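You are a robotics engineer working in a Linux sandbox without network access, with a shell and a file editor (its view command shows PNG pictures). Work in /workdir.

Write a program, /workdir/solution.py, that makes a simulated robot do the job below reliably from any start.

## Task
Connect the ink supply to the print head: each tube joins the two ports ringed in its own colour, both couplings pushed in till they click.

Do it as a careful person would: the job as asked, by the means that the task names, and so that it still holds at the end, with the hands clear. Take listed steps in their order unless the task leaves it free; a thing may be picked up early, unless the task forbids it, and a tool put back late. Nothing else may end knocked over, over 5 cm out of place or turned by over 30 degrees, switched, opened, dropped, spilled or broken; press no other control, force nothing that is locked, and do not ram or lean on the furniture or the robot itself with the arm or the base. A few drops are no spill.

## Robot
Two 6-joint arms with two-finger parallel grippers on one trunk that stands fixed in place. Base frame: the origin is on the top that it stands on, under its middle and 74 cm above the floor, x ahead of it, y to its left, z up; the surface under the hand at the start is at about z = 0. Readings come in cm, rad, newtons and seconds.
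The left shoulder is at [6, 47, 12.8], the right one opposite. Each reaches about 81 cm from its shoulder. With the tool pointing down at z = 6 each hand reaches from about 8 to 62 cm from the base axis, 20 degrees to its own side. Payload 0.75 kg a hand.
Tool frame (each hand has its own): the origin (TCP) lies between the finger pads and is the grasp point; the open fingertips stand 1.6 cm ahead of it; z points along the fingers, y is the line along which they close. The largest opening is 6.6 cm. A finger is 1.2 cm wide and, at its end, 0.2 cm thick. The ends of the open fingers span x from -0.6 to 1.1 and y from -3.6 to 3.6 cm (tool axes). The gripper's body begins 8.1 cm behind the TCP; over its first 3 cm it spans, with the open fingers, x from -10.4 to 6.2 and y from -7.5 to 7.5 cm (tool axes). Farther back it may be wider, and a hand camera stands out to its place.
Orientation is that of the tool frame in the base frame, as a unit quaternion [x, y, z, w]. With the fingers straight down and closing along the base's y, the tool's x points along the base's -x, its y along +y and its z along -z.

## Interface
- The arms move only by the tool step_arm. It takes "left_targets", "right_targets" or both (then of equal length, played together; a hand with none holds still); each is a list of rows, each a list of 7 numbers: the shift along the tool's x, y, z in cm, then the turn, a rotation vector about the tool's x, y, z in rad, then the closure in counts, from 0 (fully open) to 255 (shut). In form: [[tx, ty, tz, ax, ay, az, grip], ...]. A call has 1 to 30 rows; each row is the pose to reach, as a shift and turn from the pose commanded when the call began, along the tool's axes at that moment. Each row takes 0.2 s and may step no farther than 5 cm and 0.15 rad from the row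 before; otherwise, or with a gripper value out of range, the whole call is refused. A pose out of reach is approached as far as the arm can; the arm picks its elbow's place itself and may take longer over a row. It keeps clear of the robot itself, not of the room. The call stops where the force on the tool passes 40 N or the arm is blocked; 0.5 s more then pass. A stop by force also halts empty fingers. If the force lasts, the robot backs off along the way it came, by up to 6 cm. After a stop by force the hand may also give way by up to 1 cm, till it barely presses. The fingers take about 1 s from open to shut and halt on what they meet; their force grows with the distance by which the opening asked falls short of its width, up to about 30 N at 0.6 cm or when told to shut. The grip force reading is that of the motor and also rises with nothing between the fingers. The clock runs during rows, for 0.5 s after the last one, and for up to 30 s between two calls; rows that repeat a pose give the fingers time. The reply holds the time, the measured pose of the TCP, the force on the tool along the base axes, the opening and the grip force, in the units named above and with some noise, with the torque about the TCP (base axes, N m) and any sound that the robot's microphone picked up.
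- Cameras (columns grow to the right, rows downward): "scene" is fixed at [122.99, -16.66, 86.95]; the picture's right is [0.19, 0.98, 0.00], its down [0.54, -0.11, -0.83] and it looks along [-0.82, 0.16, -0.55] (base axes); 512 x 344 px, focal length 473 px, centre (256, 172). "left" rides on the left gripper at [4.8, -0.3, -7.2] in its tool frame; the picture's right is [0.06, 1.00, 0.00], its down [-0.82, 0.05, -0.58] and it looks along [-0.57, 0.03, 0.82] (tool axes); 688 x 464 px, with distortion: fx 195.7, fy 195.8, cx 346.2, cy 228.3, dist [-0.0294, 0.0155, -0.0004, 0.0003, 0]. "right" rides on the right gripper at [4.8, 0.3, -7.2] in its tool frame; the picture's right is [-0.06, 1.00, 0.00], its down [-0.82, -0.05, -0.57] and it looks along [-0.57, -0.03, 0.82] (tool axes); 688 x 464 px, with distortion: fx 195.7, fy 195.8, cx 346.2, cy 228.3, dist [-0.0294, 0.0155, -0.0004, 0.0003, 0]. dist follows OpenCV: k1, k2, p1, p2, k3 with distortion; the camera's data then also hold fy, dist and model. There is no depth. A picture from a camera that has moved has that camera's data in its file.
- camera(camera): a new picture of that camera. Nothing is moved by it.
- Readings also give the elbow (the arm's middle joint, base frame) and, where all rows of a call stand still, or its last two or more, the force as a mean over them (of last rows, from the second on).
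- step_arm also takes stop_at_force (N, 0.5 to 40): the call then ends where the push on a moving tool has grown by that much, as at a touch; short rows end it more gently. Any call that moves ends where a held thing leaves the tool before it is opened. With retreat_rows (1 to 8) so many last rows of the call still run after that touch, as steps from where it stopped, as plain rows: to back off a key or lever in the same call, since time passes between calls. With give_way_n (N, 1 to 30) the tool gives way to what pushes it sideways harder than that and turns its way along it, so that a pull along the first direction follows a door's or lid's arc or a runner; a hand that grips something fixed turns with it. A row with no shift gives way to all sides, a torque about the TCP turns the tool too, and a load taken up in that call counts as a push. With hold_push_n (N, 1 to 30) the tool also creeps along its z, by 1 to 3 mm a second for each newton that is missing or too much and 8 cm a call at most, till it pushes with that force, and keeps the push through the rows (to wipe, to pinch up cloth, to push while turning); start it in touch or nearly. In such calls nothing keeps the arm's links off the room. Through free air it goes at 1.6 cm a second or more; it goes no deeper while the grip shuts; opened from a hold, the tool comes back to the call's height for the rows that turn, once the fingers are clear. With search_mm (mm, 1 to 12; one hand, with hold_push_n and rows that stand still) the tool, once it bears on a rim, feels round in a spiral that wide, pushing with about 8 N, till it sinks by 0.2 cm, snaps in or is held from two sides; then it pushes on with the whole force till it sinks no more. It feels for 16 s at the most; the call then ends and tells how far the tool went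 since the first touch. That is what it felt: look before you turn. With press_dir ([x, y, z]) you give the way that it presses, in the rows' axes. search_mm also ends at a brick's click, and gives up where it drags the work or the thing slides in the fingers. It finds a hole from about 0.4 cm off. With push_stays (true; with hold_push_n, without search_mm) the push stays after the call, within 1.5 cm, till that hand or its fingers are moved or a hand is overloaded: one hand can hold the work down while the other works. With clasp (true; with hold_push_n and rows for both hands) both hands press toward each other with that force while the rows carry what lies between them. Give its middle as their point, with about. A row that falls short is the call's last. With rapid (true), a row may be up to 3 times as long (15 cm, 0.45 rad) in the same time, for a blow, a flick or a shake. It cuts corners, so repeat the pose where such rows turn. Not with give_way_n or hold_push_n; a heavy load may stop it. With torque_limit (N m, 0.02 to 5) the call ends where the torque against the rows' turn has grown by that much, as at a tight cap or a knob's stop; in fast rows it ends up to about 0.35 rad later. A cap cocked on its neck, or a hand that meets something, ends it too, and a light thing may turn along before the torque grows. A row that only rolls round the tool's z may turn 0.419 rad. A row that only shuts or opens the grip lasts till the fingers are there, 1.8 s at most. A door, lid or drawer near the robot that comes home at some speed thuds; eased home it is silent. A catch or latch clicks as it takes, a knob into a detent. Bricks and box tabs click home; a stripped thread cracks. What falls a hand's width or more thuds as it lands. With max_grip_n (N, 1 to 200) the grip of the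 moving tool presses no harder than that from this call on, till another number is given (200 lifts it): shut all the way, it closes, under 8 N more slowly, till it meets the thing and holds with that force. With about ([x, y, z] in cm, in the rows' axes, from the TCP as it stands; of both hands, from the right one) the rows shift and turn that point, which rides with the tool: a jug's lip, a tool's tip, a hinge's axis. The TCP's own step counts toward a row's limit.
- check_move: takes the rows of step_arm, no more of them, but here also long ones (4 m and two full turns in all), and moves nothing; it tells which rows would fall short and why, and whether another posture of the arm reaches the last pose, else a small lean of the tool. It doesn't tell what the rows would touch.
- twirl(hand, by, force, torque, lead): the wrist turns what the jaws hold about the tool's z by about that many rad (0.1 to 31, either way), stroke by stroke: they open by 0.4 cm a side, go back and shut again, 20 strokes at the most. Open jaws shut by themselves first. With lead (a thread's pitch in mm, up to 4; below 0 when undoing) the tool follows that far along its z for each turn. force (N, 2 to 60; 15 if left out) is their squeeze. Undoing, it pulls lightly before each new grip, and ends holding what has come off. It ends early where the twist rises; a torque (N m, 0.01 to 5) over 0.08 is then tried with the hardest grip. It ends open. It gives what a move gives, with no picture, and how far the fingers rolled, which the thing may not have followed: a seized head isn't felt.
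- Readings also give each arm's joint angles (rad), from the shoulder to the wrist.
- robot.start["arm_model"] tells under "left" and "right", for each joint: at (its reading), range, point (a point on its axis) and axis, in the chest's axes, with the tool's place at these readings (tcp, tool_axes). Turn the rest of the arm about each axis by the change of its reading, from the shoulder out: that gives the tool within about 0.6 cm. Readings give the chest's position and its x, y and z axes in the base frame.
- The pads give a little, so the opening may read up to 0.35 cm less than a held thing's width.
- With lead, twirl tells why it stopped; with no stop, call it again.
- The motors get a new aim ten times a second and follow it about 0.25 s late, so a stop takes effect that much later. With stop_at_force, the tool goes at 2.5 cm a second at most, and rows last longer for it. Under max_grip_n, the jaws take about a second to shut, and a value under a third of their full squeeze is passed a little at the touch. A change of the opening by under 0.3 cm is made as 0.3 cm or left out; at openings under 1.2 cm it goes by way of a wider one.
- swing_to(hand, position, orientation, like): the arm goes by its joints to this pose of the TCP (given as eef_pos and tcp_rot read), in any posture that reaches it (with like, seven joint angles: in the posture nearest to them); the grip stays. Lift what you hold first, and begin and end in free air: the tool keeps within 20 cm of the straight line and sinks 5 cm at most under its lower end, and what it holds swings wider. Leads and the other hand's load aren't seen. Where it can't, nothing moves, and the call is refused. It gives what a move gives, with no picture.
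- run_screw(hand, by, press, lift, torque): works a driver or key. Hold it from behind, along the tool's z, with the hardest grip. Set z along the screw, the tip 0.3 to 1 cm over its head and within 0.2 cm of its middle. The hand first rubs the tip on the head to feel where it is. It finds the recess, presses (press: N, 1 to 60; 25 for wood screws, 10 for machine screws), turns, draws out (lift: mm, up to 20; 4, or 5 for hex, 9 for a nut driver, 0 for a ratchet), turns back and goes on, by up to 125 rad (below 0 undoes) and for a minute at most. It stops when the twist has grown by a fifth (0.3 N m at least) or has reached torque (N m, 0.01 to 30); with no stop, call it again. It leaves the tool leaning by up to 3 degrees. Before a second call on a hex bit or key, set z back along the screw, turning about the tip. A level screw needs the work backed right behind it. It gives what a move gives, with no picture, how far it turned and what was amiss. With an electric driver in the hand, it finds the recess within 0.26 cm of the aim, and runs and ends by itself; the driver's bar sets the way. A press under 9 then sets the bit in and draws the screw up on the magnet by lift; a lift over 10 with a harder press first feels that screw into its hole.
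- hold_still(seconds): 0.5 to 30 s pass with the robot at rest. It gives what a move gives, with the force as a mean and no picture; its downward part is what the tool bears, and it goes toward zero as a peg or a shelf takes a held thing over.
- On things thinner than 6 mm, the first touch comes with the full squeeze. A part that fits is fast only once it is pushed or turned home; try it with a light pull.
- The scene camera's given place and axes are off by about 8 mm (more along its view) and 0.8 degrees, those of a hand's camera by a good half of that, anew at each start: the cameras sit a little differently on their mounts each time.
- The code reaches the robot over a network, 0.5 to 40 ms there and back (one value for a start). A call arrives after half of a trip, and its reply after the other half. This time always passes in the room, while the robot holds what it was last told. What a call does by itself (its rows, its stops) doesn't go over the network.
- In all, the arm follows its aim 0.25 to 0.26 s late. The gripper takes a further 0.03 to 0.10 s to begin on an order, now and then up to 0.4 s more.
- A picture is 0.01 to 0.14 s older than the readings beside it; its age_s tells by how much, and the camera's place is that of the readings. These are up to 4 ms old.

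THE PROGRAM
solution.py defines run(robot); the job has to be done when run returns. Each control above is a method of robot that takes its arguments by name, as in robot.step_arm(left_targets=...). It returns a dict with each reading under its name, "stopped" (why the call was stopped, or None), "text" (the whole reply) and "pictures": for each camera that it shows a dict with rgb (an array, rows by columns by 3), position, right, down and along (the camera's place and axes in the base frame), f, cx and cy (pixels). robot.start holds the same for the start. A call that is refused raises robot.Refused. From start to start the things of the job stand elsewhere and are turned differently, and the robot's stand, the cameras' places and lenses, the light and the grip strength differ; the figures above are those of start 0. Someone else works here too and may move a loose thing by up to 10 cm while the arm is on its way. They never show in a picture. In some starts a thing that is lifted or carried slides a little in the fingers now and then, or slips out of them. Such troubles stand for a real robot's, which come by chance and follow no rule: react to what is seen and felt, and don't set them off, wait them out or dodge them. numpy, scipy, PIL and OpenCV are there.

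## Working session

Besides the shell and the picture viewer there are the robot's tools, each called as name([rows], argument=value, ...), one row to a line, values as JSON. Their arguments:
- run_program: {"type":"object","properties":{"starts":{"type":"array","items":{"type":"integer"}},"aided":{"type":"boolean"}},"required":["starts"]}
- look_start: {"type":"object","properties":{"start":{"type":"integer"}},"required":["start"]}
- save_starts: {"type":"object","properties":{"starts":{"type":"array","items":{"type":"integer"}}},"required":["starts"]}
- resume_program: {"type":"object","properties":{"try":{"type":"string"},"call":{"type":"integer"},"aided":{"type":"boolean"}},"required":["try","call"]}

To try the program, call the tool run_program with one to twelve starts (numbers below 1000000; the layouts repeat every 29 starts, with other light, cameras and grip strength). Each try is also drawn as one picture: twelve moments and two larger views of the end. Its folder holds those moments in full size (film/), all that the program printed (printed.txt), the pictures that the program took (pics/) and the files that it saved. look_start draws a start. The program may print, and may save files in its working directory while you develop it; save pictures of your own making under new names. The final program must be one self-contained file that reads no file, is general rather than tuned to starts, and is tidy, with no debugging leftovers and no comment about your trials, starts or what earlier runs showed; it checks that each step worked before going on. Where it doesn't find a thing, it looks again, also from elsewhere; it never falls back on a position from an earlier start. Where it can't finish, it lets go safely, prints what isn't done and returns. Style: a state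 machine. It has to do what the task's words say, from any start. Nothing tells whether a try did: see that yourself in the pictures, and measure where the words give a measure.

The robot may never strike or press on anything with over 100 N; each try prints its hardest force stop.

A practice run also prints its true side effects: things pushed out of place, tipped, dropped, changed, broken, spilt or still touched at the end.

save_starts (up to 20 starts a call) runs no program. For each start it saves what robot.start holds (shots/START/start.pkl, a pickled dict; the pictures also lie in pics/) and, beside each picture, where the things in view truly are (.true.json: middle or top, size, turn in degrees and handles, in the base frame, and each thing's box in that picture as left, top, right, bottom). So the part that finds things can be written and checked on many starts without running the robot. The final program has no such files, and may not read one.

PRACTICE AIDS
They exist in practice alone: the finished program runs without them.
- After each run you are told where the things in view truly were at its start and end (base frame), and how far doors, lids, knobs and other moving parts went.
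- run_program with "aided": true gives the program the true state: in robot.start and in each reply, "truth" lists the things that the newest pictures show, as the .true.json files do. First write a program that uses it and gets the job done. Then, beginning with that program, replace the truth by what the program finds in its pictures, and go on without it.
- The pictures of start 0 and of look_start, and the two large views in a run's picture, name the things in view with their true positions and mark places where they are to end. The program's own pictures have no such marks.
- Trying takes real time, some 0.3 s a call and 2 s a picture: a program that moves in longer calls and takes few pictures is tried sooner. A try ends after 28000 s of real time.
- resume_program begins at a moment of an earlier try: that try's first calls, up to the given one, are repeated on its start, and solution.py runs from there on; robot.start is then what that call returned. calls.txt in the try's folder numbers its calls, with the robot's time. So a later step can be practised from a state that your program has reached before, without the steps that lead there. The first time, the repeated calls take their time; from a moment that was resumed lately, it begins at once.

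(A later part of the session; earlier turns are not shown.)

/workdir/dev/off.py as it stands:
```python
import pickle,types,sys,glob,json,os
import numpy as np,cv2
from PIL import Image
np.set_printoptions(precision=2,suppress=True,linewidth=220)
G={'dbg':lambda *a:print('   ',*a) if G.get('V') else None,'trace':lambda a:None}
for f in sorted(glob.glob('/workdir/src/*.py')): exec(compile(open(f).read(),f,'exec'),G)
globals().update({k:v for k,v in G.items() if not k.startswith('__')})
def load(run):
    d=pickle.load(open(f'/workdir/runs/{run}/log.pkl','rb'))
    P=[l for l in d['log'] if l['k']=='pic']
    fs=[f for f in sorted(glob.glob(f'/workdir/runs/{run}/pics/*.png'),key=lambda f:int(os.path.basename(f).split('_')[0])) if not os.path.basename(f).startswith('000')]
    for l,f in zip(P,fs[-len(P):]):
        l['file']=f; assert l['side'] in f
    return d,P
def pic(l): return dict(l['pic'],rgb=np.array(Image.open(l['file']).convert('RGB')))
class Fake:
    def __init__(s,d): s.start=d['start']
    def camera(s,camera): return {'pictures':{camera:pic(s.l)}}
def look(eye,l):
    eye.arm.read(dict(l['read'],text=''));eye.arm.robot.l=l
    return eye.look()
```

View /workdir/v/m.png

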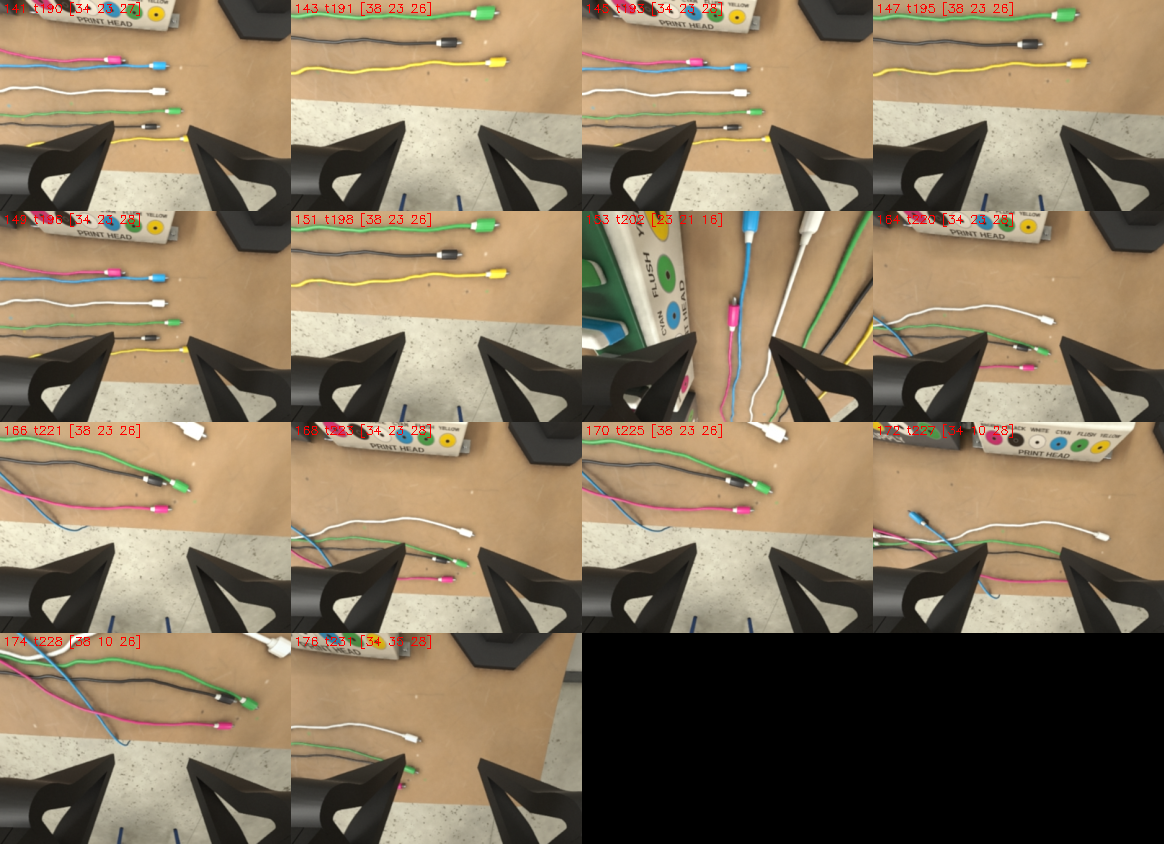

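```bash
cd /workdir && cat > /tmp/n.py <<'EOF'
import glob,re,collections,numpy as np
R=[]
num=lambda s:[float(x) for x in s.split('[')[1].split(']')[0].split()]
for f in sorted(glob.glob('/workdir/runs/0[234]*/notes.txt')):
    if f.split('/')[-2][:3] in('038','039','040','041','042','043'): continue
    st=None
    for l in open(f):
        l=l.split('] ',1)[-1]; w=l.split()
        if not w: continue
        if w[0]=='STATE': st=w[1]; who=w[2:]
        if w[0]=='close': p=num(l)
        if w[0]=='spot' and st in('shift','tug'): s=num(l); R.append((f.split('/')[-2],st,who,p[0],s[0],s[0]-p[0],float(w[-1]),p[1],s[1]))
for st in('shift','tug'):
    d=np.array([r[5] for r in R if r[1]==st]); print(st,len(d),np.histogram(d,[-30,-10,-5,0,5,8,11,14,17,30])[0])
for r in R:
    if r[5]>13: print(r[0],r[1],*r[2],np.round(r[3:],1),end=' | ')
EOF
python3 /tmp/n.py; sed -n 1,40p dev/heldset.py | cut -c1-200
```

```text
shift 559 [  7  66 147 155  69  47  35  15  18]
tug 129 [ 5 12 18 16 15 33 16 11  3]
021_start2 tug left pink [26.9 43.1 16.2  5.1 10.6  6. ] | 021_start2 tug left pink [30.2 43.5 13.3  2.  18.2 11. ] | 022_start18 tug left pink [18.5 32.6 14.1  1.3 18.6 33. ] | 022_start2 tug left pink [20.2 36.3 16.   0.8 11.9 25. ] | 023_start2003 tug left pink [20.1 36.6 16.5  0.9 11.9 25. ] | 023_start2007 shift right green [ 21.2  36.3  15.1   0.9 -13.  -27. ] | 023_start2007 shift left blue [24.2 43.2 19.   0.8 21.2 25. ] | 023_start2009 shift right blue [ 20.8  42.4  21.6   2.5 -20.7 -23. ] | 023_start2011 shift left blue [26.8 43.7 16.9  1.6 21.9 25. ] | 023_start2014 shift right pink [ 20.2  41.4  21.2   1.5 -17.9 -28. ] | 024_start2012 shift left white [19.8 33.9 14.1  1.9 24.8 30. ] | 026_start3016 shift left pink [19.7 36.9 17.2  0.8 19.5 25. ] | 026_start3017 tug left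 pink [20.5 37.2 16.7  0.7  9.6 26. ] | 026_start3023 shift right white [ 28.9  42.   13.1   2.1 -23.4 -23. ] | 026_start3025 shift left blue [19.8 39.4 19.6  1.4 24.6 26. ] | 026_start3032 shift left pink [22.  35.3 13.3  1.5 15.4 26. ] | 026_start3032 shift left blue [22.7 41.3 18.6  1.7 24.6 26. ] | 026_start3034 shift right blue [ 24.3  39.5  15.3   0.7 -13.9 -22. ] | 026_start3034 tug left pink [18.6 32.7 14.2  1.7 18.7 33. ] | 026_start3036 shift right blue [ 20.2  34.6  14.4   1.2 -31.4 -30. ] | 026_start3036 tug right green [ 20.4  35.4  15.    1.  -13.1 -25. ] | 027_start3031 shift left white [21.3 38.7 17.4  2.3 24.8 30. ] | 029_start3017 tug left pink [20.1 37.2 17.1  0.9 14.4 26. ] | 029_start3031 shift left blue [24.1 38.6 14.5  2.4 23.2 31. ] | 030_start3022 shift left green [21.9 41.8 19.9  1.8 21.  25. ] | 030_start3027 shift left white [19.5 33.3 13.7  1.9 24.8 30. ] | 030_start3029 shift right pink [ 20.1  41.   20.9   1.6 -18.  -27. ] | 030_start3038 shift left white [19.6 33.8 14.1  1.1 25.1 28. ] | 030_start3039 shift right white [ 23.4  38.3  15.    2.  -27.6 -24. ] | 031_start3042 shift right blue [ 20.7  42.   21.3   1.7 -25.2 -27. ] | 031_start3043 shift right white [ 18.   34.2  16.3   0.9 -13.8 -27. ] | 031_start3046 tug left pink [19.8 37.8 18.   1.1 15.8 27. ] | 031_start3054 shift left blue [19.6 36.4 16.8  1.4 24.8 27. ] | 031_start3057 tug right white [ 19.4  32.5  13.1   0.5 -16.4 -27. ] | 031_start3057 shift left white [18.4 33.2 14.8  0.9 24.1 26. ] | 031_start3060 shift left white [21.1 38.1 17.   2.5 24.7 31. ] | 031_start3065 shift right blue [ 20.4  35.   14.6   1.2 -31.  -29. ] | 031_start3065 tug right green [ 20.4  35.4  15.    1.  -12.9 -24. ] | 031_start3069 tug right blue [ 26.5  41.1  14.7   1.5 -18.1 -20. ] | 032_start3060 shift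 left white [21.  38.5 17.5  2.5 24.9 31. ] | 032_start5001 shift right pink [ 20.1  41.3  21.2   1.6 -17.9 -28. ] | 032_start5003 shift left white [21.  38.6 17.6  2.4 26.2 31. ] | 032_start5004 shift left pink [22.1 35.5 13.4  1.6 16.3 26. ] | 032_start5005 tug left white [17.8 30.9 13.1  1.3 19.2 22. ] | 032_start5006 shift right blue [ 24.2  39.5  15.3   0.7 -13.7 -22. ] | 032_start5006 tug left pink [18.3 32.1 13.8  1.  13.1 32. ] | 032_start5008 shift right blue [ 20.2  35.   14.8   1.1 -31.  -28. ] | 032_start5008 tug right green [ 21.1  35.4  14.4   1.  -11.4 -23. ] | 033_start6001 shift right white [ 18.1  34.4  16.2   0.9 -13.7 -27. ] | 033_start6004 shift right white [ 24.2  37.6  13.5   1.  -20.8 -26. ] | 033_start6004 tug left pink [19.3 37.1 17.8  1.  15.4 26. ] | 033_start6005 shift right blue [ 21.3  35.   13.7   1.7 -25.1 -24. ] | 033_start6012 shift left blue [19.6 39.7 20.1  1.5 24.8 26. ] | 033_start6018 shift left white [21.  38.2 17.1  2.  23.8 30. ] | 033_start6019 shift left blue [22.5 40.8 18.3  1.8 25.  25. ] | 033_start6023 shift right blue [ 20.3  33.8  13.5   1.3 -31.2 -32. ] | 033_start6023 tug right green [ 20.4  36.2  15.9   0.9 -13.5 -27. ] | 048_start7034 shift left pink [22.2 42.2 20.   1.8 16.7 27. ] | import sys,re; sys.path.insert(0,'/workdir/dev')
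from off import *
cv2.setNumThreads(1)
runs=sorted(r for r in os.listdir('/workdir/runs') if r[:3]>='019' and os.path.exists(f'/workdir/runs/{r}/log.pkl') and r[:3]!='035')
part=int(sys.argv[1]); out=[]
def nums(s): return np.array([float(x) for x in re.findall(r'-?\d+\.?\d*',s)])
for run in runs[part::2]:
    try:
        d,P=load(run); N=[re.match(r'\[(\d+) (\d+)\] (.*)',l) for l in open(f'/workdir/runs/{run}/notes.txt')]; N=[(int(m[1]),m[3]) for m in N if m]
        S=[(n,t.split()[1:]) for n,t in N if t.startswith('STATE')]
        def state(n): return [s for k,s in S if k<n][-1]
        eyes={}
        for side in SIDES:
            arm=Arm(Fake(d),side); eye=Eye(arm); views=[]
            for l in P:
                st=state(l['n'])
                if l['side']!=side or st[0] not in('find_ports','calibrate'): continue
                if st[0]=='find_ports':
                    arm.offset=np.zeros(6); eye=Eye(arm); views=[]; v=look(eye,l); eye.row=find_row(v,arm.sign)
                    if eye.row and eye.note(v,1.0): eye.fit()
                else:
                    views.append(look(eye,l))
                    if eye.note(views[-1],1.0): eye.fit()
            eye.find_fingers(views); eye.fit(); eyes[side]=eye
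        for l in P:
            st=state(l['n'])
            if st[0] not in('pick','carry','back_out') or not 0.95<l['read'][l['side']+'_opening']<1.6: continue
            eye=eyes[l['side']]; v=look(eye,l)
            H=[t for n,t in N if n<=l['n'] and t.startswith('held')][-1]; h=nums(H.split('T')[0])
            T=[t for n,t in N if n==l['n'] and t.startswith(('held','sight')) and 'T [' in t]
            T=nums(T[0].split('T')[1]) if T else None
            nxt=[s[0] for k,s in S if k>=l['n']]; 
            e=[i for i,s in enumerate(nxt) if s in('release','back_out','lay_back','lost')]
            res=(nxt[e[0]],nxt[:e[0]].count('enter')) if e else ('cut',0)
            out.append(dict(run=run,n=l['n'],side=l['side'],colour=st[2],phase=st[0],file=l['file'],pic=l['pic'],place=v.place,axes=v.axes,pose=eye.arm.pose(),held=h[:3],axis=h[3:6]/np.linalg.norm(h[3
    except Exception as e: print(run,repr(e))
pickle.dump(out,open(f'/workdir/dev/held{part}.pkl','wb')); print(len(out))
```

```bash
cd /workdir; ls; wc -l src/*.py; grep -n "def free_spot" -A70 src/g_job.py
```

```text
__pycache__
build.sh
dev
final_034.py
final_036.py
final_044.py
pics
runs
shots
solution.py
src
src_017
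src_018
src_019
src_023b
src_026
src_029
src_030
src_031
src_032
src_033
src_034
src_036
src_044
start0
v
  125 src/a_head.py
  156 src/b_arm.py
  100 src/c_cam.py
  247 src/d_row.py
  225 src/e_map.py
  114 src/f_room.py
  841 src/g_job.py
 1808 total
248:    def free_spot(self, grasp, least_move):
249-        """The grasp moved so that the coupling lies well in a clear place, or None."""
250-        pose, now = grasp.pose, grasp.coupling[:2]
251-        anchor = pose[:2] - 16 * level(pose[2])[:2]
252-        out, across = np.meshgrid(np.arange(8, 27.5, 0.4), np.arange(6, 40, 1.0))
253-        spots = np.column_stack([self.row.middle[0] + out.ravel(), self.arm.sign * across.ravel()])
254-        ends = np.column_stack([spots, np.arctan2(*(spots - anchor).T[::-1])])
255-        poses = np.column_stack([laid(np.array([[-grasp.lead, 0]]), ends)[:, 0], ends[:, 2]])
256-        spans, moves = apart(poses, anchor), apart(poses, pose)
257-        margins = self.edges[self.side] - spots[:, 0]
258-        costs = (30 * self.clutter(self.AROUND, ends) + 5 * self.clutter(self.BEHIND, ends)
259-                 + 0.04 * moves + 0.1 * np.abs(self.outward(ends) - 26) + 0.15 * (7 - margins).clip(0)
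260-                 + 0.2 * (14 - spans).clip(0) + 1.5 * (np.abs(wrapped(poses[:, 2] - pose[2])) - 0.7).clip(0)
261-                 + 0.7 * self.covered(ends, 2.5) + 0.7 * self.covered(ends))
262-        fit = (moves >= least_move) & (moves < 24) & (margins > 4) & ~self.room.under_tubes(ends, self.side)
263-        port, far_end = self.other_port(self.colour), self.lying.get((self.other_side, self.colour))
264-        if port is not None:
265-            far_end = port + 5 * self.row.out
266-            fit &= apart(spots, far_end) < max(TUBE_LENGTH - 6, apart(now, far_end))
267-        elif far_end is not None:
268-            reach = max(TUBE_LENGTH + 4, apart(now, far_end)) + max(-self.outward(far_end) - 24, 0)
269-            costs += 0.25 * (apart(spots, far_end) - reach).clip(0)
270-        for i in np.flatnonzero(fit)[np.argsort(costs[fit])][:400]:
271-            if self.workable(ends[i], 2.0) and grasp.moved(poses[i]).clearance(self.arm, self.room) > 1:
272-                dbg('spot', ends[i], costs[i])  #dbg
273-                return grasp.moved(poses[i])
274-        return None
275-
276-    def farther_spot(self, grasp):
277-        """The grasp on a tube moved away from its coupling, so as to haul that along; or None."""
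278-        poses = grasp.pose + np.array(list(itertools.product(range(-12, 13), range(-12, 13), [0])))
279-        moves, gains = apart(poses, grasp.pose), apart(poses, self.pose) - apart(grasp.pose, self.pose)
280-        costs = np.abs(gains - 10) + 0.3 * moves + 10 * self.clutter(self.AROUND * 0.6, poses)
281-        fit = ((moves > 5) & (poses[:, 0] > self.row.middle[0] + 12.5)
282-               & (poses[:, 0] < self.edges[self.side] - 4))
283-        port = self.other_port(self.colour)
284-        if port is not None:
285-            far_end = port + 5 * self.row.out
286-            fit &= apart(poses, far_end) < apart(grasp.pose, far_end) + 1
287-        spots = (Grasp(pose, 'tube', 0.0, 0.0, grasp.flipped) for pose in poses[fit][np.argsort(costs[fit])])
288-        return next((spot for spot in spots if spot.clearance(self.arm, self.room) > 1), None)
289-
290-    # ------------------------------------------------------------ taking and putting
291-
292-    def touch_down(self, grasp):
293-        """Lowers the fingertips till they touch; gives how far above the table they stopped."""
294-        arm = self.arm
295-        arm.go(grasp.above(2.0), grasp.above(arm.floor + 0.55))
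296-        postures = [arm.posture(*grasp.above(arm.floor + height)) for height in np.arange(0.4, -0.85, -0.15)]
297-        if all(q is not None for q in postures):
298-            lead = arm.lead(postures[0], postures[-1], arm.aim - arm.q)
299-            arm.send([q + lead for q in postures], stop_at_force=6)
300-        height = (arm.pose()[0] - grasp.place)[2]
301-        dbg('touch', arm.pose()[0] - grasp.place, arm.reply['stopped'] and arm.reply['stopped'][:70], arm.reading('contact_force'))  #dbg
302-        return height
303-
304-    def come_down(self, grasp):
305-        """Lowers the fingertips to the grasp, making up for what the joints' friction holds back."""
306-        arm, height = self.arm, self.arm.floor
307-        arm.go(grasp.above(2.0), grasp.above(height + 0.4))
308-        for _ in range(3):
309-            arm.go(grasp.above(height), free=False)
310-            excess = (arm.pose()[0] - grasp.place)[2] - arm.floor
311-            dbg('down', excess)  #dbg
312-            bearing = arm.reading('contact_force')[2] > 9
313-            if excess < 0.15 or bearing:
314-                break
315-            height -= min(excess, 0.4)
316-
317-    def shut(self, aim):
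318-        self.arm.want_opening(0)
```

```bash
cd /workdir; sed -n 1,247p src/g_job.py
```

```text
# ---------------------------------------------------------------- the job

class Job:
    """The state machine.  Each state is a method that returns the next one.

    Setting up, for each arm:  begin, find_ports, calibrate, feel_table; then make_order.
    For each end of a tube:    choose, find, pick, grip, carry, enter, push, release.
    If it lies badly:          shift, tug or defer, and find it anew.
    If it jams or slips out:   back_out, lay_back or lost.
    If a step fails outright:  recover.
    At the end:                check_ports, reseat if need be, finish.
    """

    VISITS, LOOKS_PER_VISIT, RESEATS, SHORT_STOPS, FAULTS = 3, 7, 4, 5, 8
    VIEWPOINTS = ((33, 16, 17), (30, 12, 14), (30, 21, 14), (35, 20, 18), (35, 8, 16))
    # Each push: its force, the depth that the tip must have reached, and the degrees to rock through.
    PUSHES = ((8, -0.2, (0, 0)), (10, 0.0, (0, 0)), (12, 0.05, (0, 0)), (14, 0.18, (0, 0)),
              (13, 0.28, (2, 4, 6, 6)), (13, 0.28, (3, 0, -2, -4, -6, -6)))
    AROUND = patch((-2.7, 2.4), (0.15, 2.0), 0.3)
    BEHIND = patch((-7.0, -3.0), (0.15, 0.5), 0.3)

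    def __init__(self, robot):
        self.arms = {side: Arm(robot, side) for side in SIDES}
        self.room = Room(self.arms.values())
        self.viewpoints = {side: 2 * list(self.VIEWPOINTS) for side in SIDES}
        self.eyes, self.pitches = {}, Row.PITCHES
        # What has been seen.  An end is a pair (side, colour).
        self.plans, self.lying, self.edges = [], {}, {}
        self.port_error = {side: np.zeros(3) for side in SIDES}
        # What is to be done, and what has been tried.
        self.to_clear, self.order, self.clearing = [], [], False
        self.rescued, self.deferred, self.unchecked, self.felt = set(), set(), set(), set()
        self.visits, self.reseats, self.stopped_short = (collections.Counter() for _ in range(3))
        self.tugged, self.faults = collections.defaultdict(list), 0
        # The end in hand.
        self.side, self.colour, self.looks = 'right', None, 0
        self.pose = self.grasp = self.port = self.held = self.held_axis = None
        self.aims, self.aside, self.pitch, self.face = [], np.zeros(2), 0.0, 0.0
        self.gap, self.latched = 0.0, False

    def run(self):
        state = self.begin
        while state:
            dbg('STATE', state.__name__, self.side, self.colour)  #dbg
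            try:
                state = state()
            except (self.arm.robot.Refused, ArithmeticError, ValueError, cv2.error) as fault:
                print(f'The step {state.__name__} failed: {fault}')
                self.faults += 1
                state = self.recover if self.faults <= self.FAULTS else None
        for side, colour in itertools.product(SIDES, COLOURS):
            if (side, colour) not in self.room.home:
                print(f'Not done: the {colour} tube is not connected on the {side}.')

    # ------------------------------------------------------------ the arm at work

    @property
    def arm(self):
        return self.arms[self.side]

    @property
    def eye(self):
        return self.eyes[self.side]

    @property
    def row(self):
        return self.room.rows[self.side]

    @property
    def other_side(self):
        return 'left' if self.side == 'right' else 'right'

    @property
    def end(self):
        return self.side, self.colour

    def travel(self, place, tool, height=11.0):
        """Moves up, over and down to the pose by a way that is clear; tells whether it got there."""
        arm, place = self.arm, np.asarray(place, float)
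        here, turn = arm.pose()
        opening = max(arm.reading('opening'), OPEN * (arm.grip == 0))
        face = max([row.middle[0] for row in self.room.rows.values()], default=0)
        best = None
        for out, top in ((0, height), (9, height), (14, height), (9, 7), (19, height + 5), (0, 0)):
            ways = [(np.maximum(p, [face + out, -np.inf, top]), r) for p, r in ((here, turn), (place, tool))]
            poses = [way for way, end in zip(ways, (here, place)) if np.linalg.norm(way[0] - end) > 0.8]
            postures = arm.route(poses + [(place, tool)])
            if postures is None:
                continue
            gaps = [self.room.clearance(arm, q, opening) for q in [arm.q] + postures]
            spare = min(gaps) - min(1.5, gaps[0], gaps[-1]) + 0.1
            if best is None or spare > best[0]:
                best = spare, min(gaps), postures
            if spare >= 0:
                break
        if best is None or (best[0] < 0 and best[1] < 0.4):
            dbg('NO WAY', place, best and best[:2])  #dbg
            return False
        return not arm.follow(best[2])

    def park(self):
        self.arm.want_opening(OPEN)
        foot = self.arm.chain.points[0]
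        return self.travel([foot[0] + 24, foot[1] - 3 * self.arm.sign, 22], hand_axes(np.pi, 0.35))

    def take_turn(self, side):
        if side != self.side:
            self.park()
            self.side, self.plans = side, []

    # ------------------------------------------------------------ looking

    def look_down(self):
        plan = Plan(self.eye.look(), self.eye.fingers, self.room)
        self.plans.insert(0, plan)
        return plan

    def survey(self, across=24.0):
        """Looks at the near and the far half of the table; notes and gives the couplings there."""
        self.arm.want_opening(OPEN)
        plans = []
        for out, lean in ((19.5, 0.44), (27, 0.0)):
            place = [self.row.middle[0] + out, across * self.arm.sign, 19]
            if self.travel(place, hand_axes(np.pi, lean)):
                plans.append(self.look_down())
        seen = {(self.side, colour): self.loose_end(plans, colour) for colour in COLOURS}
        seen = {end: pose for end, pose in seen.items() if pose is not None and end not in self.room.home}
        self.lying.update(seen)
        return seen

    def other_port(self, colour):
        """The port that holds the other end of this tube, if that is home."""
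        home = (self.other_side, colour) in self.room.home
        return self.room.rows[self.other_side].port(colour) if home else None

    def loose_end(self, plans, colour):
        """The pose of the coupling of this colour that this arm is to take, if it is in view."""
        port, found = self.other_port(colour), []
        for plan in plans:
            for likeness, pose in plan.couplings(colour):
                if port is None:
                    mine = self.arm.sign * pose[1] > -2
                else:
                    pixel = plan.view.pixels(port + BODY_HALF * self.row.out)
                    mine = apart(plan.view.on_plane(pixel, UP * BODY_RADIUS, UP), pose) > 4
                if mine:
                    found.append((likeness + 0.01 * self.arm.sign * pose[1], pose))
        return max(found, key=lambda item: item[0], default=(0, None))[1]

    def clutter(self, zone, poses):
        """The share of the zone about each pose that other tubes cover; unseen places count some."""
        points = laid(zone, poses)
        amount = np.full(points.shape[:-1], 0.2)
        for plan in reversed(self.plans):
            others, seen = plan.clutter(self.colour, points)
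            amount[seen] = others[seen]
        return amount.mean(-1)

    def hover(self, sighted):
        """Hovers over the grasp and sets it by the poses sighted from there; False if that fails."""
        for _ in range(3):
            if not self.travel(*self.grasp.above(Grasp.HOVER)):
                return False
            poses = sighted(self.look_down())
            if not len(poses):
                return False
            change = poses[0] - self.grasp.pose
            dbg('close', poses[0], change, self.plans[0].crowding(self.colour, poses[0]))  #dbg
            self.grasp = self.grasp.moved(poses[0])
            if self.grasp.clearance(self.arm, self.room) < 0.4:
                return False
            if np.linalg.norm(change[:2]) < 2 and abs(wrapped(change[2])) < 0.35:
                return True
        return False

    def near_couplings(self, plan):
        poses = [pose for _, pose in plan.couplings(self.colour) if apart(pose, self.grasp.pose) < 11]
        if poses:
            self.pose = self.lying[self.end] = poses[0]
        return poses

    def near_stretches(self, plan):
        poses = plan.stretches(self.colour)
        poses[:, 2] = self.grasp.pose[2] + wrapped(2 * (poses[:, 2] - self.grasp.pose[2])) / 2
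        return poses[np.argsort(apart(poses, self.grasp.pose))]

    # ------------------------------------------------------------ planning

    def workable(self, pose, margin):
        """Whether the coupling can be taken there in the way that suits the ports."""
        return Grasp(pose).clearance(self.arm, self.room) > margin

    def outward(self, poses):
        """How far out on this arm's side of the two boxes the poses lie."""
        return self.arm.sign * (poses[..., 1] - np.mean([row.middle[1] for row in self.room.rows.values()]))

    def covered(self, poses, margin=0.0):
        """Which poses will have tubes hanging over them by the time that this one's turn comes."""
        return self.room.under_tubes(poses, self.side, margin, self.order[:self.order.index(self.colour)])

    def in_the_way(self, pose):
        """Whether tubes that are connected before this one may come to lie on or over the coupling."""
        between_boxes = self.outward(pose) < 19 and pose[0] - self.row.middle[0] < 24
        return self.colour != self.order[0] and (between_boxes or self.covered(pose, -1.0))

    def on_brink(self, end):
        return self.lying[end][0] > self.edges[end[0]] - 2

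    def rank(self, end):
        """Of a tube's two ends, one that a drag may draw under the connected tubes goes first."""
        side, colour = end
        exposed = end in self.lying and self.room.under_tubes(self.lying[end], side, 5.0)
        return self.visits[end], self.order.index(colour), not exposed, side != self.side

    def upright_grasp(self, pose, kind, lead=0.0):
        """The most upright grasp that can take the thing at this pose, or None."""
        slants = list(itertools.product((0, 15, -15, 30), (0, 8, 16, 24)))
        if kind == 'tube':
            # Fingertips that slant both ways meet a tube with their corners only, and lose it.
            slants = [(lean, roll) for lean, roll in slants if abs(lean) + roll < 32] + [(0, 28), (0, 32)]
        styles = [(lean, way * roll, flipped) for (lean, roll), way, flipped
                  in itertools.product(slants, (1, -1), (False, True)) if roll or way > 0]
        for lean, roll, flipped in sorted(styles, key=lambda s: 0.7 * abs(s[0]) + abs(s[1]) + 3 * s[2]):
            grasp = Grasp(pose, kind, np.radians(lean), np.radians(roll), flipped, lead)
            if grasp.clearance(self.arm, self.room) > 0.65:
                return grasp
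        return None

    def overhung(self, zone, pose):
        """Whether the last picture shows a connected tube that hangs over the zone about the pose."""
        return (self.room.under_tubes(pose, self.side, 1.8)
                and any(self.plans[0].cover(colour, zone, pose) > 0.03
                        for _, colour in self.room.home if colour != self.colour))

    def may_wedge(self):
        """Whether a fingertip would land on another coupling; that is risked on the last visit only."""
        tips = self.grasp.place + finger_ends(self.grasp.opening) @ self.grasp.tool.T
        dbg('graze', self.plans[0].grazes(self.colour, tips))  #dbg
        return self.visits[self.end] < self.VISITS and self.plans[0].grazes(self.colour, tips)

    def loose_riders(self):
        """The tubes, not yet connected on this side, that the last picture shows lying on this one."""
        return [colour for colour in self.plans[0].riders(self.colour, self.pose)
                if (self.side, colour) not in self.room.home]
```

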